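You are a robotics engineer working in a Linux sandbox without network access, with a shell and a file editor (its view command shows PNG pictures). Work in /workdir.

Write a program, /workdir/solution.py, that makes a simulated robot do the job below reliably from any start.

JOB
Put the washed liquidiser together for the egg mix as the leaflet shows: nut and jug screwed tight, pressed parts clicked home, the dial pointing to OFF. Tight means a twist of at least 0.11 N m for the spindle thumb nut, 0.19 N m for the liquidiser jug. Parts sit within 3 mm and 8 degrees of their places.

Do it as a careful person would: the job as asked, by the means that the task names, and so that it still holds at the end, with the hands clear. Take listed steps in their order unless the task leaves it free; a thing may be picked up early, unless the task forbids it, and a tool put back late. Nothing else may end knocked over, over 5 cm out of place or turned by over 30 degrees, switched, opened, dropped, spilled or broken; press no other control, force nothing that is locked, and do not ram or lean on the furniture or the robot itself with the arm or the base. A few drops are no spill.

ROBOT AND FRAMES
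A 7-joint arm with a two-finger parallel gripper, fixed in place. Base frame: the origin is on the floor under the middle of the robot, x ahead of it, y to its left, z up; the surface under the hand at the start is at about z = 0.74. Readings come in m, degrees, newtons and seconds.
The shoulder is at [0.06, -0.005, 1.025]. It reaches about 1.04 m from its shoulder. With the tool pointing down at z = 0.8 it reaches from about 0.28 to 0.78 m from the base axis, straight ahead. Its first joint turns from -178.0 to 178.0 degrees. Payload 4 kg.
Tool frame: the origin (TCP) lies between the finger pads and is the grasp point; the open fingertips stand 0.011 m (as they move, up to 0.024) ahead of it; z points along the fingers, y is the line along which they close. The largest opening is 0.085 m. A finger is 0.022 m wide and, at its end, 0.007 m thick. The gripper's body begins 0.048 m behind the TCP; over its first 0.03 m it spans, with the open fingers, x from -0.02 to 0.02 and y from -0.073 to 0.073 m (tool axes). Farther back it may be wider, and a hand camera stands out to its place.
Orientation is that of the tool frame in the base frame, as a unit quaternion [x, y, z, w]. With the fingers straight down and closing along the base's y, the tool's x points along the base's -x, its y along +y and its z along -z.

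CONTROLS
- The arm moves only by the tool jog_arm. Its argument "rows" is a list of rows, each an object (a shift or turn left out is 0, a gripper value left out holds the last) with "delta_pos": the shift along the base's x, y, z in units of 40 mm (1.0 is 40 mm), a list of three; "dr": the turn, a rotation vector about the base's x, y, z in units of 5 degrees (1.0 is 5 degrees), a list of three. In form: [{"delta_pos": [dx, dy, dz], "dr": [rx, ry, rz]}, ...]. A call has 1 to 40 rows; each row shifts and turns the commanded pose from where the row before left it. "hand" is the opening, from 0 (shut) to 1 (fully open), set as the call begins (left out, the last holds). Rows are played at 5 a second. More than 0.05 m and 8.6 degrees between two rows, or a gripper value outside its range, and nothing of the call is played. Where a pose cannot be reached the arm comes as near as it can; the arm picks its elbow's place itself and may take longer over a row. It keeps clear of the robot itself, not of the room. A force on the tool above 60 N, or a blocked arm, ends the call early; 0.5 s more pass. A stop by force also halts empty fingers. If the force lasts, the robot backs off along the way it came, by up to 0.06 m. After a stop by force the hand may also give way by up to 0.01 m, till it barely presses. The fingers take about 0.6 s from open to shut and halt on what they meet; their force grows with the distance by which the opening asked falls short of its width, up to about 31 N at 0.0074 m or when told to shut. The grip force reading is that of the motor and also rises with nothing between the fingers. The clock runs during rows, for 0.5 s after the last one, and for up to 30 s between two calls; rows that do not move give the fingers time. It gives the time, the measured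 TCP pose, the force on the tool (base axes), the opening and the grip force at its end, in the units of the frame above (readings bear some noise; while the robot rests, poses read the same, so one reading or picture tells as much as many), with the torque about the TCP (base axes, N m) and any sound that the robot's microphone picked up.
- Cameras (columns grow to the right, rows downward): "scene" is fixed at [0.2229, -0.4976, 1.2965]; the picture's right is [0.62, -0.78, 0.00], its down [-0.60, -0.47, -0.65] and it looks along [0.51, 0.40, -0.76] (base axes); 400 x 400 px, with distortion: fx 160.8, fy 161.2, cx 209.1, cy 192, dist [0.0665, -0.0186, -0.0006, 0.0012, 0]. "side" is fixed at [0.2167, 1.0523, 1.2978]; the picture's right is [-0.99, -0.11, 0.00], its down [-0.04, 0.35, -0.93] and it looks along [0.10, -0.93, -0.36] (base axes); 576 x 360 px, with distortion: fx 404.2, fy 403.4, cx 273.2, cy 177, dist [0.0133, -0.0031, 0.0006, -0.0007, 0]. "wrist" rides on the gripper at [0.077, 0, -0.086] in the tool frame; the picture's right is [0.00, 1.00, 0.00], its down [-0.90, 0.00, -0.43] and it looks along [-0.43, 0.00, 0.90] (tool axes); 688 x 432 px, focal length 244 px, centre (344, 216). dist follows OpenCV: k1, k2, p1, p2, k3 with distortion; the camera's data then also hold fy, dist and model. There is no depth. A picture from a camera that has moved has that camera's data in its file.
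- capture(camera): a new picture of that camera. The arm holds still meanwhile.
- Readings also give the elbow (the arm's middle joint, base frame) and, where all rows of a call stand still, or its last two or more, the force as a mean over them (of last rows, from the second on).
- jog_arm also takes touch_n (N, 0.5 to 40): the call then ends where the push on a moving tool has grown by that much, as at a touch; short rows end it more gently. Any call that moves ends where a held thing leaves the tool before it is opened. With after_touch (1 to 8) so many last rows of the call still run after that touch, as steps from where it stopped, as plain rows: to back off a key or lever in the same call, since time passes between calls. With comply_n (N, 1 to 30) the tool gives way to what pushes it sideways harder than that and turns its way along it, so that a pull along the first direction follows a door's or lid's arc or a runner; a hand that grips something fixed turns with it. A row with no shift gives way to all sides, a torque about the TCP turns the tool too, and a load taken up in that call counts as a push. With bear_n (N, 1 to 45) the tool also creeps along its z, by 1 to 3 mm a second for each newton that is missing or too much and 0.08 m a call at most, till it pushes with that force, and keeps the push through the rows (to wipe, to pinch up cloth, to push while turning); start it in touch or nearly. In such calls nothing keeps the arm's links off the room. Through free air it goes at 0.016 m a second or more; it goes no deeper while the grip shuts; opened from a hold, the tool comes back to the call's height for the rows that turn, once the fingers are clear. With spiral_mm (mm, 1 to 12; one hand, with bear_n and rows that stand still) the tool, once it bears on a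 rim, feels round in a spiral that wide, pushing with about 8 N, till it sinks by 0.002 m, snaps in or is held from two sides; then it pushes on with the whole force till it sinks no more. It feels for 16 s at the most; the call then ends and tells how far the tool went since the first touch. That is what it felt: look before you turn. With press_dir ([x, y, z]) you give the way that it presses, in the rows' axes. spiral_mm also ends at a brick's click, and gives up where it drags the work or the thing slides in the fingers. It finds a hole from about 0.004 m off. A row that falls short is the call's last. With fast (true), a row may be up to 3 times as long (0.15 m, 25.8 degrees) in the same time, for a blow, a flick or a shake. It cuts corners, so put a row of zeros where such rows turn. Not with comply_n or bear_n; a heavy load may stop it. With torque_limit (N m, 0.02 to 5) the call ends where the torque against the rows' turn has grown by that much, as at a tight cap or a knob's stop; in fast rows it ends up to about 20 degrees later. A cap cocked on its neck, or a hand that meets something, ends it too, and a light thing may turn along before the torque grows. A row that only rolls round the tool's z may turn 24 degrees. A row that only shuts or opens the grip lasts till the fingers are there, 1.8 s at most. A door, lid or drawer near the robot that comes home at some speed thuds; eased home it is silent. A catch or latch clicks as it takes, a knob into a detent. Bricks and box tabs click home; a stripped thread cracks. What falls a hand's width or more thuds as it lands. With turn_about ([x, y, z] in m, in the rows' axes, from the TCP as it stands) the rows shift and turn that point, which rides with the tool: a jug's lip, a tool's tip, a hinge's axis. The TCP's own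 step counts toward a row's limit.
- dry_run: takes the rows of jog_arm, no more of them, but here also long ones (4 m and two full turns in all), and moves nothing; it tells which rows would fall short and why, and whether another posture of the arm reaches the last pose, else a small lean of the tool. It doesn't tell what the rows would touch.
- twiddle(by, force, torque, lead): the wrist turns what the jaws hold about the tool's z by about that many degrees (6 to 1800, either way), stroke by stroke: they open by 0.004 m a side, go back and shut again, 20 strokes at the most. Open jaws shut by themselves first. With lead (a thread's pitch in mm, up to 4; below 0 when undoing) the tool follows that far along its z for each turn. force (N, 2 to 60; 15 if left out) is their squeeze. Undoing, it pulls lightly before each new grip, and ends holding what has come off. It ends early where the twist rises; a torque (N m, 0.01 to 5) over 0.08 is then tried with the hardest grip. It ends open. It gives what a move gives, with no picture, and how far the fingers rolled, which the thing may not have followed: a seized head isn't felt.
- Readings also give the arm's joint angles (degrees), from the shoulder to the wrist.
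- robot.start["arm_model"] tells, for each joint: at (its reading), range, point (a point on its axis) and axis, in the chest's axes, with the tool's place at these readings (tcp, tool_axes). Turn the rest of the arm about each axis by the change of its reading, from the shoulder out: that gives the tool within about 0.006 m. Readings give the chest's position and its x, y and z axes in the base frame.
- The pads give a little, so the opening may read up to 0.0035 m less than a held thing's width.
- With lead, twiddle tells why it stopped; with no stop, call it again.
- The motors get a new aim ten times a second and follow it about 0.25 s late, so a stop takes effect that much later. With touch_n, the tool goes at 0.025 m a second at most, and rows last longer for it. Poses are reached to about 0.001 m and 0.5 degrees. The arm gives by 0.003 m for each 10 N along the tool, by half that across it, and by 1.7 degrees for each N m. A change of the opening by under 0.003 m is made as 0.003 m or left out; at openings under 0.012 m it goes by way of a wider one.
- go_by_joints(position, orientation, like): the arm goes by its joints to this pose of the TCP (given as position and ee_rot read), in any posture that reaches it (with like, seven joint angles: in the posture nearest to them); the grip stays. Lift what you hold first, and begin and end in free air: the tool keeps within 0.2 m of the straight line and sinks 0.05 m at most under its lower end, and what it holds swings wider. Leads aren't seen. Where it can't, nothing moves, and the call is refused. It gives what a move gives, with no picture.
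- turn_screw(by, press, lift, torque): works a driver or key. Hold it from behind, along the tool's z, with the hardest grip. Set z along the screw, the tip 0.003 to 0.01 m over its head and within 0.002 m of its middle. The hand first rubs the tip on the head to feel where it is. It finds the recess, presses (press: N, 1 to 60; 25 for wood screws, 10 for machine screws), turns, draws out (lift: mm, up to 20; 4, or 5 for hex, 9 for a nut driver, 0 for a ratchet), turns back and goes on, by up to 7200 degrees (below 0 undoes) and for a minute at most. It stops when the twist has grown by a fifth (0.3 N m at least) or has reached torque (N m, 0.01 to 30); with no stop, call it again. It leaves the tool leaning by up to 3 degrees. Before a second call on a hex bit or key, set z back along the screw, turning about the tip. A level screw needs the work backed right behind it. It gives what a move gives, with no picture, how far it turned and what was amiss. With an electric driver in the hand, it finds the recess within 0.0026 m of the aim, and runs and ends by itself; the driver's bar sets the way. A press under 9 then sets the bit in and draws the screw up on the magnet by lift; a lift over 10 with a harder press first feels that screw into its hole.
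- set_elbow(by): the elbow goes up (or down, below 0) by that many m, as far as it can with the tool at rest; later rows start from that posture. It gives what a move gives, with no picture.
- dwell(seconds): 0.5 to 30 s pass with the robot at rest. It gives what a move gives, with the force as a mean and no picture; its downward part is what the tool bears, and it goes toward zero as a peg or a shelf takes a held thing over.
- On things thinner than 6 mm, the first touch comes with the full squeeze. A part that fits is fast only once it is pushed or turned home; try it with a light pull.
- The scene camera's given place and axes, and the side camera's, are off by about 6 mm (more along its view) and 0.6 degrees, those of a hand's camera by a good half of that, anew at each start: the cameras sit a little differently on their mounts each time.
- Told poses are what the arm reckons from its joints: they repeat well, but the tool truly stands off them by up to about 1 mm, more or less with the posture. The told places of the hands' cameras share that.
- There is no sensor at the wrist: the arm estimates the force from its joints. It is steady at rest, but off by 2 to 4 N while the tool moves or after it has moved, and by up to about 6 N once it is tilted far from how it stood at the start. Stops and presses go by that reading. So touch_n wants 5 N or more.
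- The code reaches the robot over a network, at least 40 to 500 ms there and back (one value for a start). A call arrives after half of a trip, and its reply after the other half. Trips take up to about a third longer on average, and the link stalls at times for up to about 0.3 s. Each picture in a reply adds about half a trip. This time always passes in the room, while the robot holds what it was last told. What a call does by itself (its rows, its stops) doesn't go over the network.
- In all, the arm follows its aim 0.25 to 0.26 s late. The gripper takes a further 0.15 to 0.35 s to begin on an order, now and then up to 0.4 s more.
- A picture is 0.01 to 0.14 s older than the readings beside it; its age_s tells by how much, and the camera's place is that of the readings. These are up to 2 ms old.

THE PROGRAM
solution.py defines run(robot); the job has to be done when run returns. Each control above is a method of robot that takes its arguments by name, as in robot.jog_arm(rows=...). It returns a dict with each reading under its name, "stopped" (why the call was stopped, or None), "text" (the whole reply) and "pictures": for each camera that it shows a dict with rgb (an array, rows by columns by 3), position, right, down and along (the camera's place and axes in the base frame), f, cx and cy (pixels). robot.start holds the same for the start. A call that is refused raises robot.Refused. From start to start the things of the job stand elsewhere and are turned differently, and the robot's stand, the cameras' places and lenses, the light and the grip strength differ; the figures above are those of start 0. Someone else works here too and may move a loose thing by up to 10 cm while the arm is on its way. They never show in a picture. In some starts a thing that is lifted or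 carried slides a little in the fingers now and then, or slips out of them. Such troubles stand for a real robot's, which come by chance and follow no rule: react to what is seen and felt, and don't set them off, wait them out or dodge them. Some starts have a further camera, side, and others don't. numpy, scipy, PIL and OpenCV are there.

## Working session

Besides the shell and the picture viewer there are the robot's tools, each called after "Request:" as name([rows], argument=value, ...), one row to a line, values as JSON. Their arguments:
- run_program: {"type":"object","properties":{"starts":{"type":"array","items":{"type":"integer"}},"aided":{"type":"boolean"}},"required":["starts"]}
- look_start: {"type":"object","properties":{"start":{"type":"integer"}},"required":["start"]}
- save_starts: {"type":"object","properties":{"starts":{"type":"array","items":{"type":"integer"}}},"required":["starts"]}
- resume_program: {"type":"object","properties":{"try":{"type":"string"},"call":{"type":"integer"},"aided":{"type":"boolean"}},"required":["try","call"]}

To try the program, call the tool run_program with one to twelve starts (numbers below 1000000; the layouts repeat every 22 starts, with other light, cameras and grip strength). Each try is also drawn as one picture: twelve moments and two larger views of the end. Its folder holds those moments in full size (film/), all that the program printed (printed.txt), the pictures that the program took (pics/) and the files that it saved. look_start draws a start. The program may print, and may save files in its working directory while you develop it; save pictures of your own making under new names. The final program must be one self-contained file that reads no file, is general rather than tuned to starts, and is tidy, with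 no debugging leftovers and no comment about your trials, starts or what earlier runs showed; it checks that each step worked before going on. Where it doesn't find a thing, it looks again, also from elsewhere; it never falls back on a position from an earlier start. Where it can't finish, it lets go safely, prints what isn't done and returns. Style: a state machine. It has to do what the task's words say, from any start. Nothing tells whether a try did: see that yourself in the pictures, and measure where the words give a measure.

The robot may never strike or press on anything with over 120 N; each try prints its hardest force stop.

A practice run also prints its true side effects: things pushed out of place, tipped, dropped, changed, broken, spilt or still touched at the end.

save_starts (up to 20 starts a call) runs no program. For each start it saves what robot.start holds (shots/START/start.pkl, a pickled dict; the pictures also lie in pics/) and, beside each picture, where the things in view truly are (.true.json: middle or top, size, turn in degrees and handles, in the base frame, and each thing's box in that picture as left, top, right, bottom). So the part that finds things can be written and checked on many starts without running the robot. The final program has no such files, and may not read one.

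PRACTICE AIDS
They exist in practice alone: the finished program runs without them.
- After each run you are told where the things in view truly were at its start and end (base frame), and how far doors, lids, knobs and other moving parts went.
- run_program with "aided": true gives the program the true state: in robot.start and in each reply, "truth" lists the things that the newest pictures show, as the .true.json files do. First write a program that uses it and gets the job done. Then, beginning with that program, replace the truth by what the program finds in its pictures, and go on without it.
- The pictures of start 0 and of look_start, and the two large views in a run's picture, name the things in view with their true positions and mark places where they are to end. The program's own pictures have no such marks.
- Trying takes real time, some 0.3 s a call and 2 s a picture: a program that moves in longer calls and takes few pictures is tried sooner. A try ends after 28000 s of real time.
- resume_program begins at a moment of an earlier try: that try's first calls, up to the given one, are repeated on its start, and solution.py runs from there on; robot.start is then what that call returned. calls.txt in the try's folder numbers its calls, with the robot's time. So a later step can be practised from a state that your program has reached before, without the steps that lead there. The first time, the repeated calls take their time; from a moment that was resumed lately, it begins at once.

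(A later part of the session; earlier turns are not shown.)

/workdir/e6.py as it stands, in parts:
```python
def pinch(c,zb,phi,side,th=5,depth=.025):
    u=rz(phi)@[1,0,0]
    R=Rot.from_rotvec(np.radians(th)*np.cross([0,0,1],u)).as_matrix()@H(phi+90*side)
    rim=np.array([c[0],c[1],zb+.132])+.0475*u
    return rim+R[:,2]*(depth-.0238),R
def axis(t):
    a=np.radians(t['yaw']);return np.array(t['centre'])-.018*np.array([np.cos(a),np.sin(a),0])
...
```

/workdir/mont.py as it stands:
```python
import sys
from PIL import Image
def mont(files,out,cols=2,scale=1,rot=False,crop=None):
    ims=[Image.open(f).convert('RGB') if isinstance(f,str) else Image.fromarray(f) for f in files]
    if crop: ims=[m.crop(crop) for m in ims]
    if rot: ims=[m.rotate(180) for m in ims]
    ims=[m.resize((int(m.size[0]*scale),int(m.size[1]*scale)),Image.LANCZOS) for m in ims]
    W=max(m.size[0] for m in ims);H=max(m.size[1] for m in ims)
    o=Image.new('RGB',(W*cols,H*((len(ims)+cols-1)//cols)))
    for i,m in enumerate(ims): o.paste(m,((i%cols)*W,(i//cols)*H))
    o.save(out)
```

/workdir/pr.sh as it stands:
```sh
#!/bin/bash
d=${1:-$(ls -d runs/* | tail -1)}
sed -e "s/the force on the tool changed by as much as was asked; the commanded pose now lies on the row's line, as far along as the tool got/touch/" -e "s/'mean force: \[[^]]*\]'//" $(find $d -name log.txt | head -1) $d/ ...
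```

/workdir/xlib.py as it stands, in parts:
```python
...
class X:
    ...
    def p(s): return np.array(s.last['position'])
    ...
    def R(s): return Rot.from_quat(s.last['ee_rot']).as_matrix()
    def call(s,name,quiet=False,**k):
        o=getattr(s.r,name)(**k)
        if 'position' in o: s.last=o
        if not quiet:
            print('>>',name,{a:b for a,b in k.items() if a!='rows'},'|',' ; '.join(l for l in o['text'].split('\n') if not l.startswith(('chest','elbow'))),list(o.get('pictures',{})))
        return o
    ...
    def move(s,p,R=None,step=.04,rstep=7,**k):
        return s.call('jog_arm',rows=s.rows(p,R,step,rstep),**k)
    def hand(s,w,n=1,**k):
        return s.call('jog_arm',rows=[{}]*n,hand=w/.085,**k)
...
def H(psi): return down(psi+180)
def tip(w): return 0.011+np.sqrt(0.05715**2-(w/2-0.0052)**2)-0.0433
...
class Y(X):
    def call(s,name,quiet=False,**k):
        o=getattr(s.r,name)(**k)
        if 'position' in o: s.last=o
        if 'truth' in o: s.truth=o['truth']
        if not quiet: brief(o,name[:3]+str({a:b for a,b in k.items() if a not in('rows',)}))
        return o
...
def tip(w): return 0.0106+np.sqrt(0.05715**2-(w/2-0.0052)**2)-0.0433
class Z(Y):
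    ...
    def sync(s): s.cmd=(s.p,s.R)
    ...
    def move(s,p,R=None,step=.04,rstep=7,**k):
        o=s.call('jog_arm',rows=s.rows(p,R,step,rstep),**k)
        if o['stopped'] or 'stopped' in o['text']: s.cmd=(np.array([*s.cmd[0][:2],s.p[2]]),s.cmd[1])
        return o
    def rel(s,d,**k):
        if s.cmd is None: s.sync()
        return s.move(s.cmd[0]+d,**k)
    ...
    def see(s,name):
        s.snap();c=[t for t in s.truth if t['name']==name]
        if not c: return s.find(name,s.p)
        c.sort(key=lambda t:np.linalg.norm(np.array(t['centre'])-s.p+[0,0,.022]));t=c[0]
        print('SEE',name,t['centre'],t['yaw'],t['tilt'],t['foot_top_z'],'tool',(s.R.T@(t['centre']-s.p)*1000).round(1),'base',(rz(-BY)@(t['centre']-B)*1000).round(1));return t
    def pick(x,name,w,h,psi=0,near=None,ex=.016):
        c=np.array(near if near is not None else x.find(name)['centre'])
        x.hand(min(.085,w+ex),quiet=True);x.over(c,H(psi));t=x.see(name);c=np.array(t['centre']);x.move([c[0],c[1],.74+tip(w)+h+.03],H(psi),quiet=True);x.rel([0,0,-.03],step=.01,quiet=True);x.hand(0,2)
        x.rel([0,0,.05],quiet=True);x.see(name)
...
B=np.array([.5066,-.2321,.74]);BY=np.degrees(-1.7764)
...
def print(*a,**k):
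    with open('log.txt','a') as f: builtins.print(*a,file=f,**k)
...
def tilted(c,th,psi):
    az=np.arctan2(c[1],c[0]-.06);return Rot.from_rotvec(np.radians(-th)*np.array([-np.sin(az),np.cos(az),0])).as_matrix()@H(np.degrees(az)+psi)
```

Request:
resume_program(try="011_start3", call=273, aided=true)

```text
start 3: the program ran to its end; ended at 718 s after 36 calls; force stops 0; side effects: jb jug is still touched; picture: runs/014_start3/film.png
truly, at the start (base frame, m): liquidiser base middle [0.477, -0.225, 0.798], turned -102.0 degrees; jug collar middle [0.556, 0.191, 0.765], turned 174.0 degrees; seal ring middle [0.663, 0.17, 0.744], turned -97.0 degrees; frothing disc middle [0.394, 0.091, 0.746], turned -81.0 degrees; egg beater star middle [0.721, 0.406, 0.746], turned 91.0 degrees; drive gear middle [0.611, -0.061, 0.746], turned 35.0 degrees; rubber buffer middle [0.389, 0.201, 0.746], turned 135.0 degrees; rubber buffer middle [0.609, 0.258, 0.746], turned 49.0 degrees; rubber buffer middle [0.418, 0.33, 0.746], turned 155.0 degrees; rubber buffer middle [0.54, -0.032, 0.746], turned -123.0 degrees; spindle thumb nut middle [0.684, 0.314, 0.748], turned -105.0 degrees; liquidiser jug middle [0.746, -0.275, 0.806], turned 62.0 degrees; jug lid middle [0.542, -0.417, 0.754], turned 111.0 degrees; filler stopper middle [0.616, -0.525, 0.752], turned -75.0 degrees; speed dial middle [0.654, -0.156, 0.749], turned 30.0 degrees
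truly, at the end (base frame, m): liquidiser base middle [0.477, -0.225, 0.798], turned -102.0 degrees; jug collar middle [0.507, -0.232, 0.863], turned -103.0 degrees; seal ring middle [0.506, -0.233, 0.847], turned -116.0 degrees; frothing disc middle [0.507, -0.232, 0.857], turned -93.0 degrees; egg beater star middle [0.506, -0.232, 0.87], turned 78.0 degrees; drive gear middle [0.611, -0.061, 0.746], turned 35.0 degrees; rubber buffer middle [0.525, -0.259, 0.832], turned 33.0 degrees; rubber buffer middle [0.48, -0.249, 0.832], turned 54.0 degrees; spindle thumb nut middle [0.507, -0.232, 0.885], turned -146.0 degrees; liquidiser jug middle [0.49, -0.238, 0.919], turned -161.0 degrees; jug lid middle [0.542, -0.417, 0.754], turned 111.0 degrees; filler stopper middle [0.616, -0.525, 0.752], turned -75.0 degrees; speed dial middle [0.654, -0.156, 0.749], turned 30.0 degrees
```

```bash
cd /workdir && ./pr.sh "" 300
```

```text
jog{'hand': 0.3529411764705882} t 664.2 [0.7377, -0.2901, 0.9401] F [-1.7, 0.5, 2.0] T [-0.24, -0.38, -0.11] w 0.0296 0.1 []
jog{} t 667.9 [0.6947, -0.2716, 0.922] F [-0.1, -1.1, -0.9] T [-0.03, -0.21, -0.07] w 0.0296 0.2 []
SEE liquidiser jug [0.746, -0.275, 0.806] 62.0 0 [0.74, 0.872] tool [ 17.4  39.1 119.5] base [ -6.9 243.1  66. ]
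jog{'touch_n': 6} t 671.6 [0.695, -0.2717, 0.872] F [-0.7, -0.9, 1.5] T [-0.1, -0.21, -0.09] w 0.0296 0.0 []
[-23.2, 58.4, 0.1, 43.6, 0.0, 73.5, 90.0]
jog{'hand': 0.0} t 673.4 [0.6949, -0.2718, 0.8721] F [-0.6, -0.7, 1.5] T [-0.06, -0.28, -0.12] w 0.0041 39.9 []
SEE liquidiser jug [0.746, -0.274, 0.806] 63.0 0 [0.74, 0.872] tool [18.4 42.4 69.7] base [ -7.9 242.9  66. ]
jog{} t 675.5 [0.6947, -0.2718, 0.8918] F [-1.6, -0.7, -1.9] T [0.05, -0.32, -0.05] w 0.0041 39.8 []
dwe{'seconds': 1} t 677.4 [0.6947, -0.2719, 0.892] F [-1.7, -0.9, -2.0] T [0.06, -0.28, -0.06] w 0.0041 39.2 []
SEE liquidiser jug [0.746, -0.274, 0.826] 63.0 0 [0.759, 0.892] tool [18.6 42.7 69.4] base [ -7.9 242.9  86. ]
jog{} t 680.4 [0.6248, -0.2518, 0.9412] F [-2.3, 0.7, -1.3] T [-0.21, -0.28, -0.12] w 0.0041 39.7 []
jog{} t 682.2 [0.5744, -0.2518, 1.0406] F [-1.6, -1.3, -0.5] T [0.04, -0.2, -0.12] w 0.0041 39.9 []
SEE liquidiser jug [0.626, -0.254, 0.975] 63.0 0 [0.908, 1.041] tool [18.  42.6 69.5] base [ -2.9 121.4 235. ]
jog{} t 685.4 [0.4636, -0.2493, 1.0409] F [-0.4, -0.3, -1.1] T [-0.14, -0.11, -0.05] w 0.0041 39.6 []
SEE liquidiser jug [0.5, -0.214, 0.974] 108.0 0 [0.908, 1.041] tool [18.6 41.6 70.5] base [-16.4 -10.2 234. ]
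[-43.0, 22.1, -12.8, 80.6, 1.0, 75.2, 143.5]
jog{} t 687.3 [0.4636, -0.2497, 1.0014] F [-0.6, -0.1, -0.9] T [-0.28, -0.13, -0.1] w 0.0041 39.7 []
SEE liquidiser jug [0.5, -0.214, 0.935] 108.0 0 [0.869, 1.001] tool [18.9 41.7 70.1] base [-16.4 -10.2 195. ]
[-0.00103769  0.00098098  0.        ]
jog{'touch_n': 6} t 691.0 [0.4634, -0.2498, 0.9885] F [-0.7, 0.1, -0.3] T [-0.31, -0.13, -0.05] w 0.0041 40.0 ["stopped in row 10: touch"]
SEE liquidiser jug [0.501, -0.214, 0.923] 108.0 0 [0.856, 0.989] tool [18.4 42.8 69.4] base [-16.6  -9.2 183. ]
zb 0.11769543363771018
jog{'torque_limit': 0.4} t 693.9 [0.4602, -0.2252, 0.9879] F [-1.0, 0.5, 2.3] T [-0.24, -0.19, 0.0] w 0.0041 38.7 []
[-35.5, 20.5, -6.6, 92.6, 0.7, 62.4, 111.6]
SEE liquidiser jug [0.51, -0.213, 0.922] 79.0 0 [0.856, 0.988] tool [18.7 42.1 69.6] base [-19.4  -0.6 182. ]
[-0.00003456  0.00143071  0.182     ]
jog{'torque_limit': 0.4} t 696.7 [0.4692, -0.2028, 0.9876] F [-0.7, -1.1, 2.9] T [0.01, -0.01, -0.02] w 0.0041 39.9 []
[-26.2, 19.9, -0.5, 93.4, 1.2, 62.1, 77.8]
SEE liquidiser jug [0.519, -0.217, 0.922] 49.0 0 [0.856, 0.988] tool [19.  42.6 69.3] base [-17.3   9.1 182. ]
[0.00059094 0.00151523 0.182     ]
jog{'torque_limit': 0.4} t 699.5 [0.4885, -0.187, 0.9874] F [-2.9, 0.4, 1.4] T [-0.27, -0.28, -0.04] w 0.0041 39.4 []
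[-17.4, 22.0, 5.8, 90.4, 1.3, 64.3, 44.4]
SEE liquidiser jug [0.524, -0.225, 0.921] 18.0 0 [0.855, 0.988] tool [18.4 42.8 70.3] base [-10.5  15.6 181. ]
[0.00028098 0.00153769 0.181     ]
jog{'torque_limit': 0.4} t 702.4 [0.5133, -0.1847, 0.987] F [-4.0, -1.2, 3.8] T [0.33, -0.4, -0.12] w 0.0041 39.9 []
[-11.5, 26.7, 12.3, 83.3, -1.1, 69.5, 15.4]
SEE liquidiser jug [0.525, -0.235, 0.921] -12.0 0 [0.855, 0.987] tool [18.3 42.9 69.6] base [ -0.9  18.6 181. ]
[0.00079334 0.00084241 0.181     ]
jog{'torque_limit': 0.4} t 705.2 [0.5356, -0.1935, 0.9863] F [-1.5, 0.1, 4.8] T [-0.14, 0.08, 0.09] w 0.0041 39.8 []
[-8.6, 31.8, 19.1, 75.7, -5.6, 75.0, -11.2]
SEE liquidiser jug [0.521, -0.243, 0.921] -42.0 0 [0.854, 0.987] tool [18.6 42.7 69. ] base [  7.7  16.3 181. ]
[0.00102339 0.00114435 0.181     ]
jog{'torque_limit': 0.4} t 708.1 [0.5512, -0.2131, 0.9858] F [-0.4, -0.3, 4.6] T [-0.06, 0.15, -0.23] w 0.0041 40.2 []
[-8.6, 37.0, 25.4, 67.8, -11.5, 81.1, -35.7]
SEE liquidiser jug [0.513, -0.249, 0.92] -72.0 0 [0.854, 0.987] tool [18.8 43.5 69.5] base [ 15.2   9.7 180. ]
[0.00083769 0.00021902 0.18      ]
jog{'torque_limit': 0.4} t 711.9 [0.5544, -0.2373, 0.9854] F [-0.8, -0.5, 4.7] T [-0.27, -0.05, 0.05] w 0.0041 39.6 []
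[-10.0, 40.6, 31.5, 62.9, -17.7, 85.5, -60.0]
SEE liquidiser jug [0.504, -0.249, 0.92] -102.0 0 [0.854, 0.986] tool [18.4 43.  69. ] base [ 17.1   0.9 180. ]
[0.00114241 0.00070666 0.18      ]
jog{'torque_limit': 0.4} t 714.7 [0.5452, -0.2603, 0.9852] F [-1.0, 1.6, 4.3] T [-0.25, 0.11, -0.06] w 0.0041 39.8 []
[-11.6, 42.0, 37.2, 62.1, -23.6, 87.6, -83.3]
SEE liquidiser jug [0.495, -0.246, 0.919] -131.0 0 [0.853, 0.986] tool [19.4 43.  69.9] base [ 16.   -8.5 179. ]
[ 0.00020906 -0.00031523  0.179     ]
jog{'torque_limit': 0.4} t 717.6 [0.5259, -0.2752, 0.9847] F [-0.2, 0.0, 4.1] T [0.15, -0.05, -0.13] w 0.0041 39.9 []
[-10.4, 41.5, 45.2, 66.5, -29.7, 87.0, -105.9]
SEE liquidiser jug [0.49, -0.238, 0.919] -161.0 0 [0.853, 0.985] tool [19.1 42.6 69.4] base [  9.2 -15.  179. ]
[ 0.00041933 -0.00003977  0.179     ]
```

```bash
cd /workdir && tail -3 runs/014_start3/calls.txt; sed -n 1,7p e6.py >> xlib.py; cat > e7.py <<'EOF'
def run(robot):
    x=Z(robot);J='liquidiser jug'
    az=np.degrees(np.arctan2(B[1],B[0]-.06));phi=az+180+50-270;zb=.1177-.003
    x.cmd=pinch(B,.74+zb-.001,phi,-1)
    for s in range(3):
        x.hand(.03);x.move(*pinch(B,.74+zb,phi,-1,depth=-.02));t=x.see(J)
        ph=az+180+50
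        if abs((t['yaw']-ph+180)%360-180)<30: ph=t['yaw']-30+360*round((ph-t['yaw'])/360)
        while phi<ph-1:
            phi=min(ph,phi+60);x.move(*pinch(B,.74+zb,phi,-1,depth=-.02),quiet=True)
        x.move(*pinch(B,.74+zb,phi,-1));x.hand(0,2);x.see(J)
        for i in range(8):
            rows=[]
            for k in range(10):
                phi-=3;zb-=.004/120;rows+=x.rows(*pinch(B,.74+zb,phi,-1))
            x.call('jog_arm',rows=rows,torque_limit=.35);o=x.last;t=x.see(J);print(axis(t)-B)
            if o['stopped']: break
        if o['stopped']: break
    x.see('liquidiser base');x.see('seal ring');x.see('jug collar')
EOF
cat xlib.py e7.py > solution.py
```

```text
307 715.2 s capture
308 717.6 s jog_arm
309 718.0 s capture
```

Request:
resume_program(try="014_start3", call=309, aided=true)

```text
start 3: the program ran to its end; ended at 753 s after 19 calls; force stops 0; side effects: jb jug is still touched; picture: runs/015_start3/film.png
truly, at the start (base frame, m): liquidiser base middle [0.477, -0.225, 0.798], turned -102.0 degrees; jug collar middle [0.556, 0.191, 0.765], turned 174.0 degrees; seal ring middle [0.663, 0.17, 0.744], turned -97.0 degrees; frothing disc middle [0.394, 0.091, 0.746], turned -81.0 degrees; egg beater star middle [0.721, 0.406, 0.746], turned 91.0 degrees; drive gear middle [0.611, -0.061, 0.746], turned 35.0 degrees; rubber buffer middle [0.389, 0.201, 0.746], turned 135.0 degrees; rubber buffer middle [0.609, 0.258, 0.746], turned 49.0 degrees; rubber buffer middle [0.418, 0.33, 0.746], turned 155.0 degrees; rubber buffer middle [0.54, -0.032, 0.746], turned -123.0 degrees; spindle thumb nut middle [0.684, 0.314, 0.748], turned -105.0 degrees; liquidiser jug middle [0.746, -0.275, 0.806], turned 62.0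 degrees; jug lid middle [0.542, -0.417, 0.754], turned 111.0 degrees; filler stopper middle [0.616, -0.525, 0.752], turned -75.0 degrees; speed dial middle [0.654, -0.156, 0.749], turned 30.0 degrees
truly, at the end (base frame, m): liquidiser base middle [0.477, -0.225, 0.798], turned -102.0 degrees; jug collar middle [0.507, -0.231, 0.863], turned -103.0 degrees; seal ring middle [0.506, -0.232, 0.847], turned -116.0 degrees; frothing disc middle [0.507, -0.232, 0.857], turned -94.0 degrees; egg beater star middle [0.506, -0.232, 0.87], turned 78.0 degrees; drive gear middle [0.611, -0.061, 0.746], turned 35.0 degrees; rubber buffer middle [0.534, -0.214, 0.832], turned -44.0 degrees; spindle thumb nut middle [0.507, -0.231, 0.885], turned -146.0 degrees; liquidiser jug middle [0.498, -0.216, 0.918], turned 118.0 degrees; jug lid middle [0.542, -0.417, 0.754], turned 111.0 degrees; filler stopper middle [0.616, -0.525, 0.752], turned -75.0 degrees; speed dial middle [0.654, -0.156, 0.749], turned 30.0 degrees
```

```bash
cd /workdir && ./pr.sh "" 300 | sed 's/SEE liquidiser jug//;s/base \[.*//'
```

```text
jog{'hand': 0.3529411764705882} t 720.7 [0.5255, -0.275, 0.9847] F [0.3, -0.4, -0.8] T [0.07, -0.07, -0.18] w 0.0299 0.0 []
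jog{} t 722.0 [0.5264, -0.2791, 1.0282] F [-0.4, -0.5, -1.3] T [0.0, -0.05, -0.01] w 0.0299 0.2 []
 [0.49, -0.237, 0.919] -161.0 0 [0.853, 0.985] tool [ 17.7  44.  113. ] 
jog{} t 736.0 [0.4601, -0.2234, 0.983] F [-1.8, -1.5, -1.7] T [0.14, -0.46, -0.03] w 0.0299 0.0 []
jog{'hand': 0.0} t 738.0 [0.4602, -0.2231, 0.9837] F [-0.6, -0.1, -1.4] T [0.01, -0.43, 0.04] w 0.0041 39.7 []
 [0.489, -0.237, 0.919] -163.0 1 [0.852, 0.986] tool [-8.4 25.6 67. ] 
jog{'torque_limit': 0.35} t 741.7 [0.4707, -0.2013, 0.9832] F [0.7, 0.3, 0.3] T [-0.32, -0.17, -0.03] w 0.0041 39.3 []
 [0.489, -0.228, 0.919] 167.0 0 [0.852, 0.985] tool [-8.3 25.9 66.5] 
[-0.00006134  0.00005088  0.179     ]
jog{'torque_limit': 0.35} t 746.1 [0.491, -0.1879, 0.9833] F [-0.2, -0.3, 0.3] T [-0.23, -0.26, -0.09] w 0.0041 39.7 []
 [0.493, -0.22, 0.918] 137.0 1 [0.852, 0.985] tool [-8.6 25.7 67.5] 
[-0.00043563 -0.00017597  0.178     ]
jog{'torque_limit': 0.35} t 749.9 [0.5073, -0.1851, 0.9831] F [-0.1, -0.4, -0.4] T [-0.01, -0.14, 0.04] w 0.0041 39.6 ['stopped in row 7: the torque grew by the amount asked; the commanded pose is now the measured one']
 [0.498, -0.216, 0.918] 118.0 1 [0.851, 0.985] tool [-9.1 25.8 67.3] 
[-0.00014951  0.00020694  0.178     ]
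SEE liquidiser 
SEE seal ring [0.506, -0.232, 0.847] -116.0 1 [0.843, 0.852] tool [ -0.8  36.4 139.3] 
SEE jug collar [0.507, -0.231, 0.863] -103.0 0 [0.838, 0.889] tool [  0.1  36.6 123.2] 
```

```bash
cd /workdir && tail -1 runs/015_start3/calls.txt; cat > e8.py <<'EOF'
def run(robot):
    x=Z(robot);x.sync();J='liquidiser jug'
    x.hand(.03);x.rel(-x.R[:,2]*.05);x.see(J)
    x.move([.542,-.417,1.08],H(-40));x.see(J)
    x.pick('jug lid',.041,.015,-40,near=[.542,-.417,.754],ex=.02)
    x.move([.542,-.417,1.08]);x.move([B[0],B[1],1.07],H(-28));t=x.see('jug lid')
    x.rel([0,0,-.035]);t=x.see('jug lid')
    x.rel([0,0,-.04],touch_n=5,step=.002);x.see('jug lid')
    for i in range(5):
        o=x.rel([0,0,-.003],step=.001)
        if 'snap' in o['text']: break
    x.see('jug lid');x.move(x.p+[0,0,0]);x.hand(.06);x.rel([0,0,.05]);x.see('jug lid');x.see(J)
    x.move([.6,-.5,1.0],tilted([.616,-.525],12,0),quiet=True) if 0 else None
    c=np.array([.616,-.525,.74]);R=tilted(c,12,0)
    x.move([.56,-.42,1.07],R);x.hand(.055);x.move(c+[0,0,.08],R);t=x.see('filler stopper');c[:2]=t['centre'][:2]
    x.move(c+[0,0,.013]-R[:,2]*tip(.034),R,touch_n=6);x.hand(0,2);x.rel([0,0,.05]);x.see('filler stopper')
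    x.move([.56,-.42,1.08],R);R=tilted(B,12,0)
    x.move(B+[0,0,.30]-R[:,2]*tip(.034),R);x.see('filler stopper')
    x.rel([0,0,-.05],touch_n=5,step=.002);x.see('filler stopper')
    for i in range(5):
        o=x.rel([0,0,-.003],step=.001)
        if 'snap' in o['text']: break
    x.see('filler stopper');x.move(x.p+[0,0,0]);x.hand(.06);x.rel([0,0,.05]);x.see('filler stopper');x.see('jug lid');x.see(J)
EOF
cat xlib.py e8.py > solution.py
```

```text
328 752.5 s capture
```

Request:
resume_program(try="015_start3", call=328, aided=true)

```text
start 3: the program ran to its end; ended at 842 s after 56 calls; force stops 0; side effects: none; picture: runs/016_start3/film.png
truly, at the start (base frame, m): liquidiser base middle [0.477, -0.225, 0.798], turned -102.0 degrees; jug collar middle [0.556, 0.191, 0.765], turned 174.0 degrees; seal ring middle [0.663, 0.17, 0.744], turned -97.0 degrees; frothing disc middle [0.394, 0.091, 0.746], turned -81.0 degrees; egg beater star middle [0.721, 0.406, 0.746], turned 91.0 degrees; drive gear middle [0.611, -0.061, 0.746], turned 35.0 degrees; rubber buffer middle [0.389, 0.201, 0.746], turned 135.0 degrees; rubber buffer middle [0.609, 0.258, 0.746], turned 49.0 degrees; rubber buffer middle [0.418, 0.33, 0.746], turned 155.0 degrees; rubber buffer middle [0.54, -0.032, 0.746], turned -123.0 degrees; spindle thumb nut middle [0.684, 0.314, 0.748], turned -105.0 degrees; liquidiser jug middle [0.746, -0.275, 0.806], turned 62.0 degrees; jug lid middle [0.542, -0.417, 0.754], turned 111.0 degrees; filler stopper middle [0.616, -0.525, 0.752], turned -75.0 degrees; speed dial middle [0.654, -0.156, 0.749], turned 30.0 degrees
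truly, at the end (base frame, m): liquidiser base middle [0.477, -0.225, 0.798], turned -102.0 degrees; jug collar middle [0.507, -0.233, 0.863], turned -102.0 degrees; drive gear middle [0.611, -0.061, 0.746], turned 35.0 degrees; liquidiser jug middle [0.498, -0.217, 0.918], turned 118.0 degrees; jug lid middle [0.507, -0.232, 0.99], turned 123.0 degrees; filler stopper middle [0.507, -0.232, 1.008], turned -59.0 degrees; speed dial middle [0.654, -0.156, 0.749], turned 30.0 degrees; pulse button middle [0.766, -0.092, 0.747], turned -161.0 degrees
```

```bash
cd /workdir && ./pr.sh "" 200
```

```text
jog{'hand': 0.3529411764705882} t 755.5 [0.5069, -0.1849, 0.982] F [-0.5, -0.9, -0.4] T [0.06, -0.2, 0.07] w 0.0299 0.1 []
jog{} t 756.9 [0.5068, -0.1811, 1.0327] F [-2.5, -1.1, -0.4] T [-0.03, -0.4, -0.06] w 0.0299 0.1 []
SEE liquidiser jug [0.498, -0.215, 0.918] 118.0 0 [0.852, 0.984] tool [ -8.6  25.1 117. ] base [-15.  -11.9 178. ]
jog{} t 760.5 [0.5416, -0.4177, 1.0794] F [-1.0, -0.5, 0.3] T [0.01, -0.17, 0.06] w 0.0299 0.0 []
SEE liquidiser jug [0.498, -0.215, 0.918] 118.0 0 [0.852, 0.984] tool [-164.4 -127.2  160.7] base [-15.  -11.9 178. ]
SEE jug lid [0.542, -0.417, 0.754] 111.0 0 [0.74, 0.768] tool [ -0.5  -0.6 195.4] base [173.8  72.4  14. ]
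jog{'hand': 0.0} t 772.2 [0.5419, -0.4173, 0.7767] F [-1.9, -1.1, 4.1] T [0.06, -0.25, -0.04] w 0.042 42.6 []
SEE jug lid [0.542, -0.417, 0.803] 111.0 0 [0.789, 0.818] tool [ 0.1  0.2 23.3] base [173.8  72.4  63. ]
jog{} t 776.9 [0.5421, -0.417, 1.0797] F [-0.3, -1.1, 1.2] T [0.1, -0.17, 0.09] w 0.042 42.5 []
jog{} t 779.4 [0.5066, -0.2319, 1.0688] F [-0.5, -0.5, 0.2] T [-0.14, -0.12, -0.02] w 0.042 43.0 []
SEE jug lid [0.507, -0.232, 1.046] 123.0 0 [1.032, 1.061] tool [ 0.4 -0.2 22.8] base [ -0.2   0.4 306. ]
jog{} t 781.3 [0.5065, -0.2313, 1.0338] F [-1.5, -2.5, 0.5] T [0.27, -0.37, -0.05] w 0.042 42.5 []
SEE jug lid [0.506, -0.232, 1.011] 123.0 0 [0.997, 1.026] tool [-0.1  0.8 22.8] base [  0.   -0.6 271. ]
jog{'touch_n': 5} t 785.6 [0.5066, -0.2313, 1.014] F [-1.1, 0.1, 0.9] T [0.1, -0.29, -0.13] w 0.042 42.7 ["stopped in row 13: touch"]
SEE jug lid [0.507, -0.232, 0.991] 123.0 0 [0.977, 1.005] tool [ 0.7  0.4 23. ] base [ -0.2   0.4 251. ]
jog{} t 787.8 [0.5065, -0.2317, 1.0139] F [-1.1, 1.2, 4.9] T [0.2, -0.29, -0.12] w 0.042 43.0 []
jog{} t 789.4 [0.5066, -0.2318, 1.0137] F [-1.8, 1.7, 9.7] T [0.21, -0.22, -0.13] w 0.042 42.8 []
jog{} t 791.0 [0.5069, -0.2317, 1.0135] F [-2.5, 1.3, 12.7] T [0.18, -0.21, -0.12] w 0.042 43.1 []
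jog{} t 792.5 [0.5069, -0.2316, 1.0126] F [-3.9, 2.8, 18.8] T [0.21, -0.32, -0.15] w 0.042 43.0 ['heard: snap']
SEE jug lid [0.507, -0.232, 0.99] 123.0 0 [0.976, 1.004] tool [ 0.1  0.3 22.6] base [ -0.2   0.4 250. ]
jog{} t 794.4 [0.5072, -0.2314, 1.0127] F [-0.9, 0.3, 0.6] T [0.05, -0.5, -0.1] w 0.042 42.9 []
jog{'hand': 0.7058823529411764} t 796.0 [0.5068, -0.2313, 1.0126] F [-1.6, 0.4, 0.0] T [-0.1, -0.36, -0.03] w 0.0597 0.0 []
jog{} t 797.3 [0.5068, -0.2312, 1.0622] F [-1.1, 0.2, -1.1] T [-0.05, -0.26, 0.05] w 0.0597 0.1 []
SEE jug lid [0.507, -0.231, 0.99] 123.0 0 [0.976, 1.004] tool [ 0.2 -0.4 72.2] base [ -1.2   0.2 250. ]
SEE liquidiser jug [0.498, -0.215, 0.918] 118.0 0 [0.852, 0.984] tool [-15.2 -10.5 144.2] base [-15.  -11.9 178. ]
jog{} t 801.5 [0.5601, -0.419, 1.0708] F [-1.2, -2.6, 0.3] T [0.21, -0.24, -0.14] w 0.0597 0.2 []
jog{'hand': 0.6470588235294117} t 803.8 [0.5595, -0.4201, 1.0697] F [-0.5, -1.7, -0.1] T [0.04, -0.2, -0.11] w 0.0548 0.1 []
jog{} t 806.2 [0.6167, -0.5257, 0.8214] F [-0.6, -1.0, 2.8] T [-0.11, -0.16, -0.11] w 0.0548 0.0 []
SEE filler stopper [0.616, -0.525, 0.752] -75.0 0 [0.74, 0.765] tool [-15.3  -0.2  67.7] base [264.4 166.9  12. ]
jog{'touch_n': 6} t 809.6 [0.6124, -0.5217, 0.7757] F [-1.3, -1.1, 1.0] T [-0.02, -0.34, 0.0] w 0.0548 0.1 []
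jog{'hand': 0.0} t 812.0 [0.6123, -0.5217, 0.7756] F [-1.4, -1.3, 0.9] T [0.01, -0.35, 0.0] w 0.0339 41.9 []
jog{} t 813.4 [0.6119, -0.5214, 0.8256] F [-0.3, -0.5, -1.6] T [-0.13, -0.03, 0.03] w 0.0339 42.4 []
SEE filler stopper [0.615, -0.525, 0.803] -75.0 0 [0.79, 0.815] tool [ 0.   0.4 23.1] base [264.6 165.9  63. ]
jog{} t 817.2 [0.56, -0.4206, 1.0792] F [-0.5, -1.4, 0.0] T [-0.2, -0.21, -0.15] w 0.0339 41.9 []
jog{} t 819.9 [0.5026, -0.231, 1.0619] F [-2.3, 0.1, -0.8] T [-0.26, -0.54, -0.01] w 0.0339 43.0 []
SEE filler stopper [0.507, -0.233, 1.039] -59.0 0 [1.027, 1.052] tool [ 0.  -0.3 23.4] base [  0.8   0.6 299. ]
jog{'touch_n': 5} t 825.1 [0.5029, -0.2305, 1.0318] F [-1.6, 0.1, 1.7] T [0.04, -0.27, -0.01] w 0.0339 42.6 ["stopped in row 18: touch"]
SEE filler stopper [0.507, -0.233, 1.009] -59.0 0 [0.996, 1.021] tool [ 0.   0.3 23.3] base [  0.8   0.6 269. ]
jog{} t 827.4 [0.503, -0.2309, 1.0318] F [-2.0, 0.6, 5.7] T [0.01, -0.23, 0.05] w 0.0339 43.1 []
jog{} t 829.0 [0.5028, -0.2306, 1.0316] F [-1.6, 1.0, 10.5] T [-0.05, -0.27, 0.02] w 0.0339 42.8 []
jog{} t 830.5 [0.5029, -0.2307, 1.0315] F [-2.5, 1.0, 15.2] T [0.02, -0.28, 0.06] w 0.0339 42.1 []
jog{} t 832.1 [0.5031, -0.2309, 1.0313] F [-3.7, 1.4, 19.2] T [0.02, -0.43, 0.05] w 0.0339 42.7 []
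jog{} t 833.7 [0.5034, -0.2311, 1.0307] F [-5.2, 2.4, 22.7] T [0.1, -0.4, 0.14] w 0.0339 43.0 ['heard: snap']
SEE filler stopper [0.507, -0.233, 1.008] -59.0 0 [0.995, 1.02] tool [-0.9  0.1 23. ] base [  0.8   0.6 268. ]
jog{} t 835.5 [0.5041, -0.232, 1.0309] F [-2.2, 1.6, 1.9] T [-0.16, -0.49, 0.04] w 0.0339 42.6 []
jog{'hand': 0.7058823529411764} t 838.1 [0.5036, -0.2308, 1.031] F [-2.6, 0.1, 0.1] T [-0.21, -0.55, 0.09] w 0.0603 0.1 []
jog{} t 839.5 [0.5034, -0.2313, 1.0808] F [-1.6, -0.3, 0.4] T [-0.12, -0.27, -0.13] w 0.0603 0.0 []
SEE filler stopper [0.507, -0.232, 1.008] -59.0 0 [0.995, 1.02] tool [-11.6  -1.   72. ] base [ -0.2   0.4 268. ]
SEE jug lid [0.507, -0.232, 0.99] 123.0 0 [0.976, 1.004] tool [-15.3  -0.9  89.6] base [ -0.2   0.4 250. ]
SEE liquidiser jug [0.498, -0.217, 0.918] 118.0 0 [0.852, 0.984] tool [-44.7 -10.1 157. ] base [-13.  -11.5 178. ]
```

```bash
cd /workdir; python -c "
from mont import *
import glob
f=sorted(glob.glob('runs/003_start0/pics/*wrist.png'))[1:]
mont(f,'v/a.png',3,.6)"
```

```text
(no output)
```

View /workdir/v/a.png

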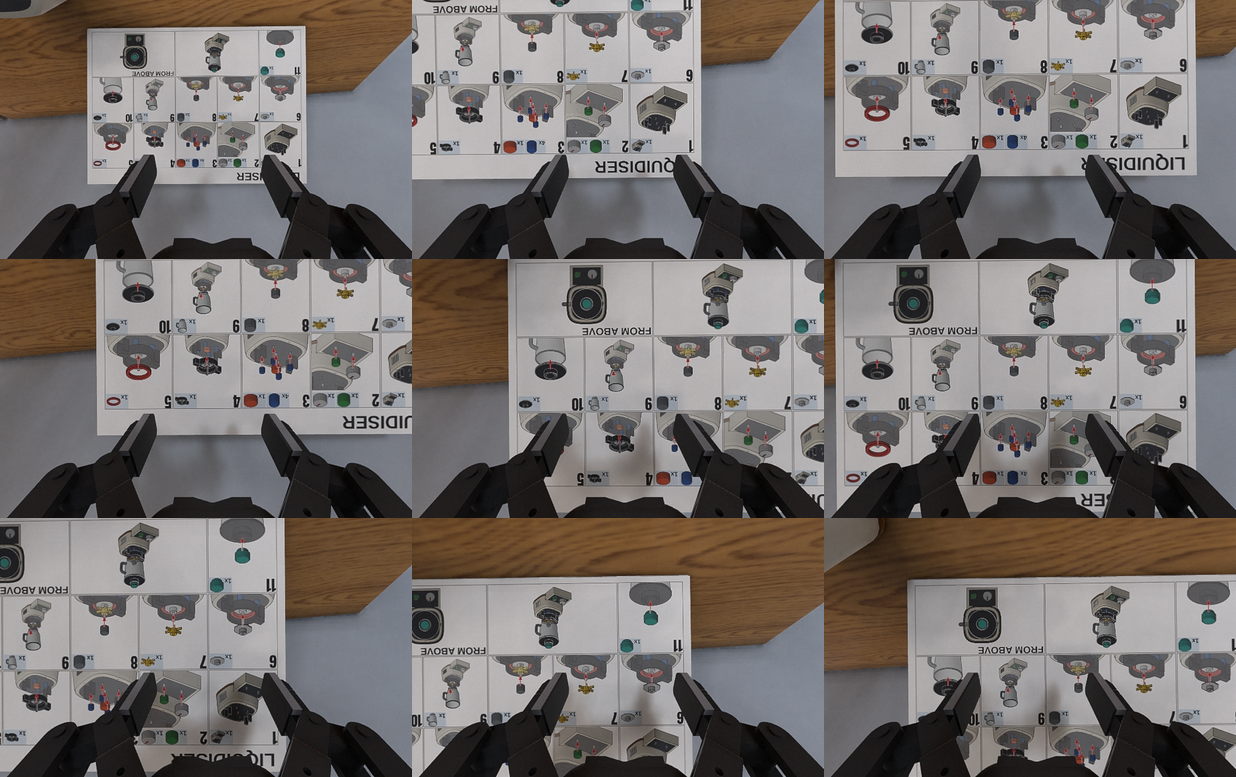

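```bash
cd /workdir && cat > e9.py <<'EOF'
def run(robot):
    x=Z(robot);x.sync();J='liquidiser jug'
    x.rel([0,0,.02]);t=x.see('seal ring');x.see('jug collar')
    az=np.degrees(np.arctan2(B[1],B[0]-.06))
    for psi in (az,az+90):
        x.move([B[0],B[1],.93],H(psi));x.hand(.034,2);x.move([B[0],B[1],.8513+tip(.034)+.015])
        x.rel([0,0,-.02],touch_n=5,step=.002);print('tip z',x.p[2]-tip(.034))
        for i in range(4):
            o=x.rel([0,0,-.005],step=.001)
        x.move(x.p);x.rel([0,0,.04]);x.see('seal ring')
    c=np.array([.746,-.275,.74])-.018*np.array([np.cos(np.radians(62)),np.sin(np.radians(62)),0])
    phi=np.degrees(np.arctan2(c[1],c[0]-.06))+180+40
    x.move([B[0],B[1],.97],H(az));x.hand(.03);x.move(*pinch(c,.83,phi,-1));x.see(J);x.move(*pinch(c,.74,phi,-1),touch_n=6,step=.005)
    x.hand(0,2);x.rel([0,0,.02]);x.rel([-.07,.02,.05]);x.rel([-.05,0,.1]);x.see(J)
    phi=az+180+50
    Bx=B+[.0015,0,0]
    x.move(*pinch(Bx,.74+.17,phi,-1));x.rel([0,0,-.04]);t=x.see(J);print(axis(t)-B)
    x.rel([0,0,-.03],touch_n=6,step=.002);t=x.see(J)
    zb=x.cmd[0][2]-pinch(B,0,phi,-1)[0][2];print('zb',zb-.74)
    def turn(by,tl):
        R0=x.R;n=int(np.ceil(by/5));a=by/n
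        x.call('jog_arm',rows=[dict(delta_pos=[0,0,-.004*a/360/.04],dr=[0,0,-a/5])]*n,turn_about=((Bx-x.p)*[1,1,0]).tolist(),torque_limit=tl);o=x.last;x.sync()
        d=Rot.from_matrix(R0@x.R.T).as_rotvec(degrees=True)[2];print('turned',d);t=x.see(J);print(axis(t)-B);return d,o['stopped']
    for s in range(4):
        d,st=turn(110,.1);phi-=d;zb-=d*.004/360
        if st: break
        x.hand(.03,quiet=True);x.move(*pinch(Bx,zb,phi,-1,depth=-.02),quiet=True);t=x.see(J)
        ph=az+180+50
        if abs((t['yaw']-ph+180)%360-180)<30: ph=t['yaw']-30+360*round((ph-t['yaw'])/360)
        phi=ph;x.move(*pinch(Bx,zb,phi,-1,depth=-.02),quiet=True);x.move(*pinch(Bx,zb,phi,-1),quiet=True);x.hand(0,2)
    for tl in (.1,.2,.2,.3,.3,.45,.6,.8): turn(30,tl)
    x.see('liquidiser base')
EOF
cat xlib.py e9.py > solution.py
```

```text
(no output)
```

Request:
resume_program(try="009_start3", call=155, aided=true)

```text
start 3: the program ran to its end; ended at 409 s after 67 calls; force stops 0; side effects: jb jug is still touched; picture: runs/017_start3/film.png
truly, at the start (base frame, m): liquidiser base middle [0.477, -0.225, 0.798], turned -102.0 degrees; jug collar middle [0.556, 0.191, 0.765], turned 174.0 degrees; seal ring middle [0.663, 0.17, 0.744], turned -97.0 degrees; frothing disc middle [0.394, 0.091, 0.746], turned -81.0 degrees; egg beater star middle [0.721, 0.406, 0.746], turned 91.0 degrees; drive gear middle [0.611, -0.061, 0.746], turned 35.0 degrees; rubber buffer middle [0.389, 0.201, 0.746], turned 135.0 degrees; rubber buffer middle [0.609, 0.258, 0.746], turned 49.0 degrees; rubber buffer middle [0.418, 0.33, 0.746], turned 155.0 degrees; rubber buffer middle [0.54, -0.032, 0.746], turned -123.0 degrees; spindle thumb nut middle [0.684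, 0.314, 0.748], turned -105.0 degrees; liquidiser jug middle [0.746, -0.275, 0.806], turned 62.0 degrees; jug lid middle [0.542, -0.417, 0.754], turned 111.0 degrees; filler stopper middle [0.616, -0.525, 0.752], turned -75.0 degrees; speed dial middle [0.654, -0.156, 0.749], turned 30.0 degrees
truly, at the end (base frame, m): liquidiser base middle [0.477, -0.225, 0.798], turned -102.0 degrees; jug collar middle [0.507, -0.232, 0.864], turned -103.0 degrees; seal ring middle [0.508, -0.232, 0.848], turned -114.0 degrees; frothing disc middle [0.394, 0.091, 0.746], turned -81.0 degrees; egg beater star middle [0.721, 0.406, 0.746], turned 91.0 degrees; drive gear middle [0.611, -0.061, 0.746], turned 35.0 degrees; rubber buffer middle [0.525, -0.259, 0.832], turned 33.0 degrees; rubber buffer middle [0.48, -0.249, 0.832], turned 54.0 degrees; spindle thumb nut middle [0.684, 0.314, 0.748], turned -105.0 degrees; liquidiser jug middle [0.512, -0.215, 0.918], turned 77.0 degrees; jug lid middle [0.542, -0.417, 0.754], turned 111.0 degrees; filler stopper middle [0.616, -0.525, 0.752], turned -75.0 degrees; speed dial middle [0.654, -0.156, 0.749], turned 30.0 degrees
```

```bash
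cd /workdir && ./pr.sh "" 400 | sed "s/'turn_about': [^]]*]//; s/SEE liquidiser jug//;s/base \[.*//;s/the commanded pose.*//"
```

```text
jog{} t 293.5 [0.5066, -0.2321, 0.9479] F [-1.1, -1.3, -0.6] T [0.05, -0.1, 0.06] w 0.0191 0.0 []
SEE seal ring [0.507, -0.232, 0.847] -114.0 0 [0.843, 0.851] tool [  0.6  -0.  100.9] 
SEE jug collar [0.507, -0.232, 0.863] -102.0 0 [0.838, 0.888] tool [ 0.6 -0.  84.9] 
jog{} t 296.5 [0.5065, -0.2326, 0.9287] F [-0.1, -1.2, -0.6] T [0.08, 0.12, -0.06] w 0.0191 0.0 []
jog{'hand': 0.4} t 298.3 [0.5065, -0.2328, 0.9289] F [-0.1, -1.2, -0.4] T [0.1, 0.12, -0.07] w 0.0345 0.0 []
jog{} t 299.7 [0.5067, -0.2317, 0.8882] F [-0.6, -2.0, 0.2] T [0.12, -0.08, 0.07] w 0.0345 0.1 []
jog{'touch_n': 5} t 302.7 [0.5072, -0.2318, 0.8744] F [0.0, -0.4, 0.8] T [-0.19, -0.13, 0.04] w 0.0339 0.1 ["stopped in row 10: touch"]
tip z 0.8511814655056125
jog{} t 304.6 [0.507, -0.2321, 0.8743] F [-1.4, 2.0, 9.4] T [-0.15, -0.05, 0.04] w 0.0339 0.0 []
jog{} t 306.6 [0.507, -0.2321, 0.8742] F [-2.5, 1.1, 17.5] T [-0.08, 0.02, 0.05] w 0.0345 0.2 []
jog{} t 308.6 [0.5071, -0.2321, 0.8742] F [-4.9, 2.2, 26.6] T [-0.04, 0.11, 0.04] w 0.0345 1.2 []
jog{} t 310.5 [0.5073, -0.2322, 0.8741] F [-7.3, 3.1, 35.6] T [0.01, 0.21, 0.05] w 0.0348 2.0 []
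jog{} t 311.7 [0.5075, -0.2323, 0.8744] F [0.7, -1.0, 0.2] T [-0.04, -0.06, 0.04] w 0.0339 0.0 []
jog{} t 312.9 [0.5063, -0.2328, 0.9149] F [-0.3, -0.5, -0.2] T [0.0, -0.04, -0.01] w 0.0345 0.1 []
SEE seal ring [0.507, -0.233, 0.847] -114.0 0 [0.843, 0.851] tool [ 0.7 -0.1 67.9] 
jog{} t 317.1 [0.5054, -0.2326, 0.9292] F [0.3, -0.2, 0.3] T [-0.1, -0.04, -0.06] w 0.0345 0.0 []
jog{'hand': 0.4} t 318.5 [0.5055, -0.2326, 0.9294] F [0.2, -0.3, 0.2] T [-0.1, -0.06, -0.06] w 0.0345 0.1 []
jog{} t 319.9 [0.5066, -0.2318, 0.8889] F [-0.7, 0.5, -0.4] T [-0.27, -0.31, -0.08] w 0.0345 0.0 []
jog{'touch_n': 5} t 322.8 [0.5066, -0.2323, 0.8745] F [-0.6, -2.4, 0.9] T [0.07, -0.14, 0.03] w 0.0339 0.0 ["stopped in row 10: touch"]
tip z 0.8512814655056126
jog{} t 324.8 [0.5065, -0.2321, 0.8743] F [-2.6, -1.1, 9.6] T [0.09, -0.14, 0.04] w 0.0339 0.0 []
jog{} t 326.7 [0.5066, -0.2321, 0.8742] F [-3.2, -1.2, 18.4] T [0.13, -0.06, 0.05] w 0.0345 0.4 []
jog{} t 328.7 [0.5068, -0.2321, 0.8741] F [-5.4, -0.8, 27.0] T [0.22, 0.07, 0.05] w 0.0348 2.2 []
jog{} t 331.4 [0.5131, -0.2353, 0.8695] F [6.6, -2.3, 22.5] T [-0.5, -0.56, -0.08] w 0.0365 7.2 []
jog{} t 332.6 [0.5124, -0.2348, 0.8711] F [-1.0, 1.7, 3.6] T [-0.21, -0.23, -0.06] w 0.0348 0.2 []
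jog{} t 333.9 [0.5123, -0.2358, 0.9095] F [-1.7, 0.0, 1.0] T [0.02, -0.24, -0.1] w 0.0336 0.1 []
SEE seal ring [0.506, -0.232, 0.847] -114.0 0 [0.843, 0.851] tool [ 0.5 -7.4 62.5] 
jog{} t 338.2 [0.5061, -0.2334, 0.9713] F [-0.9, -1.7, -0.1] T [0.1, -0.3, -0.15] w 0.0336 0.1 []
jog{'hand': 0.3529411764705882} t 339.9 [0.5059, -0.2334, 0.9708] F [-1.2, -1.8, 0.3] T [0.09, -0.29, -0.15] w 0.0296 0.1 []
jog{} t 344.8 [0.6919, -0.305, 0.9605] F [0.1, -0.7, 0.8] T [-0.12, -0.07, -0.19] w 0.0296 0.1 []
 [0.746, -0.275, 0.806] 62.0 0 [0.74, 0.872] tool [ 13.6  46.8 159.1] 
jog{'touch_n': 6} t 350.0 [0.6918, -0.3054, 0.8698] F [-0.9, -0.9, 0.7] T [-0.07, -0.26, 0.01] w 0.0296 0.1 []
jog{'hand': 0.0} t 352.0 [0.6921, -0.305, 0.8703] F [-0.5, -0.6, 1.0] T [-0.06, -0.25, 0.02] w 0.0043 40.2 []
jog{} t 353.2 [0.6909, -0.305, 0.889] F [-0.4, -1.3, -2.5] T [-0.02, 0.04, -0.04] w 0.0043 40.2 []
jog{} t 354.9 [0.6221, -0.2848, 0.9408] F [-0.5, 0.1, -1.8] T [-0.3, -0.1, -0.03] w 0.0043 39.4 []
jog{} t 357.2 [0.5718, -0.2851, 1.04] F [-1.4, -0.3, -0.3] T [-0.17, -0.25, -0.19] w 0.0043 39.5 []
 [0.625, -0.256, 0.976] 61.0 0 [0.91, 1.042] tool [12.8 53.9 68.6] 
jog{} t 359.6 [0.464, -0.251, 1.0403] F [-1.4, 0.0, 0.2] T [-0.27, 0.02, -0.11] w 0.0043 39.6 []
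jog{} t 360.9 [0.4647, -0.2509, 1.0004] F [-0.9, -0.5, -1.9] T [-0.14, -0.04, -0.11] w 0.0043 39.5 []
 [0.515, -0.216, 0.935] 67.0 0 [0.869, 1.001] tool [13.2 53.9 70.3] 
[ 0.00136684 -0.00046909  0.195     ]
jog{'touch_n': 6} t 364.2 [0.4644, -0.2511, 0.9874] F [-1.8, -0.4, -0.6] T [-0.29, -0.08, 0.05] w 0.0043 39.8 ["stopped in row 8: touch"]
 [0.514, -0.216, 0.923] 67.0 0 [0.856, 0.989] tool [13.4 53.6 69.2] 
zb 0.11659543363771019
jog{, 'torque_limit': 0.1} t 370.6 [0.5048, -0.1844, 0.9856] F [-3.3, -2.8, -0.4] T [0.05, -0.07, 0.06] w 0.0043 39.9 []
turned 109.98854983594451
 [0.52, -0.244, 0.921] -43.0 0 [0.855, 0.987] tool [12.7 54.9 69.2] 
[0.00023563 0.00037597 0.181     ]
 [0.521, -0.244, 0.921] -43.0 0 [0.855, 0.987] tool [ 11.8  53.1 116.4] 
jog{'hand': 0.0} t 383.1 [0.4639, -0.2493, 0.986] F [-2.0, -1.3, -0.3] T [-0.08, -0.16, -0.08] w 0.0043 39.4 []
jog{, 'torque_limit': 0.1} t 384.5 [0.4624, -0.244, 0.9858] F [-1.9, 0.0, 0.8] T [-0.2, -0.28, -0.05] w 0.0043 40.1 ['stopped in row 3: the torque grew by the amount asked; 
turned 6.656060682904887
 [0.519, -0.246, 0.921] -50.0 0 [0.855, 0.987] tool [-17.2  48.1  69.2] 
[ 0.00082982 -0.0001112   0.181     ]
jog{, 'torque_limit': 0.1} t 387.4 [0.4612, -0.2248, 0.9854] F [-1.0, -0.9, 1.7] T [0.07, -0.15, -0.01] w 0.0043 40.0 ['stopped in row 6: the torque grew by the amount asked; 
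turned 23.980285340150292
 [0.512, -0.249, 0.921] -74.0 0 [0.854, 0.987] tool [-16.6  47.9  68.9] 
[0.00043853 0.00040271 0.181     ]
jog{, 'torque_limit': 0.2} t 390.2 [0.471, -0.2026, 0.9853] F [-0.9, -0.6, -1.3] T [-0.06, -0.07, -0.02] w 0.0043 39.8 []
turned 29.79348268433127
 [0.503, -0.249, 0.92] -104.0 0 [0.854, 0.987] tool [-16.7  48.5  69.4] 
[0.00075459 0.00056532 0.18      ]
jog{, 'torque_limit': 0.2} t 393.1 [0.4905, -0.1878, 0.9845] F [-3.1, 0.2, 2.9] T [0.01, -0.27, -0.03] w 0.0043 40.0 []
turned 30.045419666050176
 [0.495, -0.245, 0.92] -134.0 0 [0.854, 0.986] tool [-16.8  49.1  69. ] 
[0.00090385 0.00004812 0.18      ]
jog{, 'torque_limit': 0.3} t 396.0 [0.515, -0.1852, 0.9845] F [-3.4, 0.2, 3.4] T [-0.22, -0.21, -0.11] w 0.0043 40.2 []
turned 30.083181084469075
 [0.49, -0.237, 0.92] -164.0 0 [0.853, 0.986] tool [-16.9  49.1  69.1] 
[0.00070271 0.00006147 0.18      ]
jog{, 'torque_limit': 0.3} t 398.8 [0.5378, -0.1945, 0.9837] F [-1.4, -1.0, 3.5] T [-0.04, 0.29, -0.08] w 0.0043 40.1 []
turned 30.044674586463646
 [0.49, -0.227, 0.919] 166.0 1 [0.853, 0.986] tool [-17.1  49.2  69.4] 
[0.00086532 0.00074541 0.179     ]
jog{, 'torque_limit': 0.45} t 401.7 [0.5526, -0.2145, 0.9833] F [-1.3, -1.1, 3.4] T [0.0, -0.07, -0.09] w 0.0043 39.8 []
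turned 29.727576348527652
 [0.495, -0.219, 0.919] 136.0 1 [0.852, 0.986] tool [-17.1  49.   69.1] 
[0.00134812 0.00059615 0.179     ]
jog{, 'torque_limit': 0.6} t 404.6 [0.5553, -0.2391, 0.9827] F [-2.1, -0.6, 4.3] T [-0.02, 0.08, 0.01] w 0.0043 39.9 []
turned 30.311419780678797
 [0.503, -0.215, 0.919] 106.0 1 [0.852, 0.986] tool [-16.1  49.6  68.2] 
[ 0.00136147 -0.00020271  0.179     ]
jog{, 'torque_limit': 0.8} t 407.4 [0.5461, -0.2614, 0.9823] F [-1.4, -0.3, 2.9] T [-0.14, 0.0, 0.07] w 0.0043 40.0 []
turned 29.529987211210543
 [0.512, -0.215, 0.918] 77.0 1 [0.851, 0.985] tool [-15.6  49.5  69. ] 
[ 0.00135088 -0.00043866  0.178     ]
SEE liquidiser 
```

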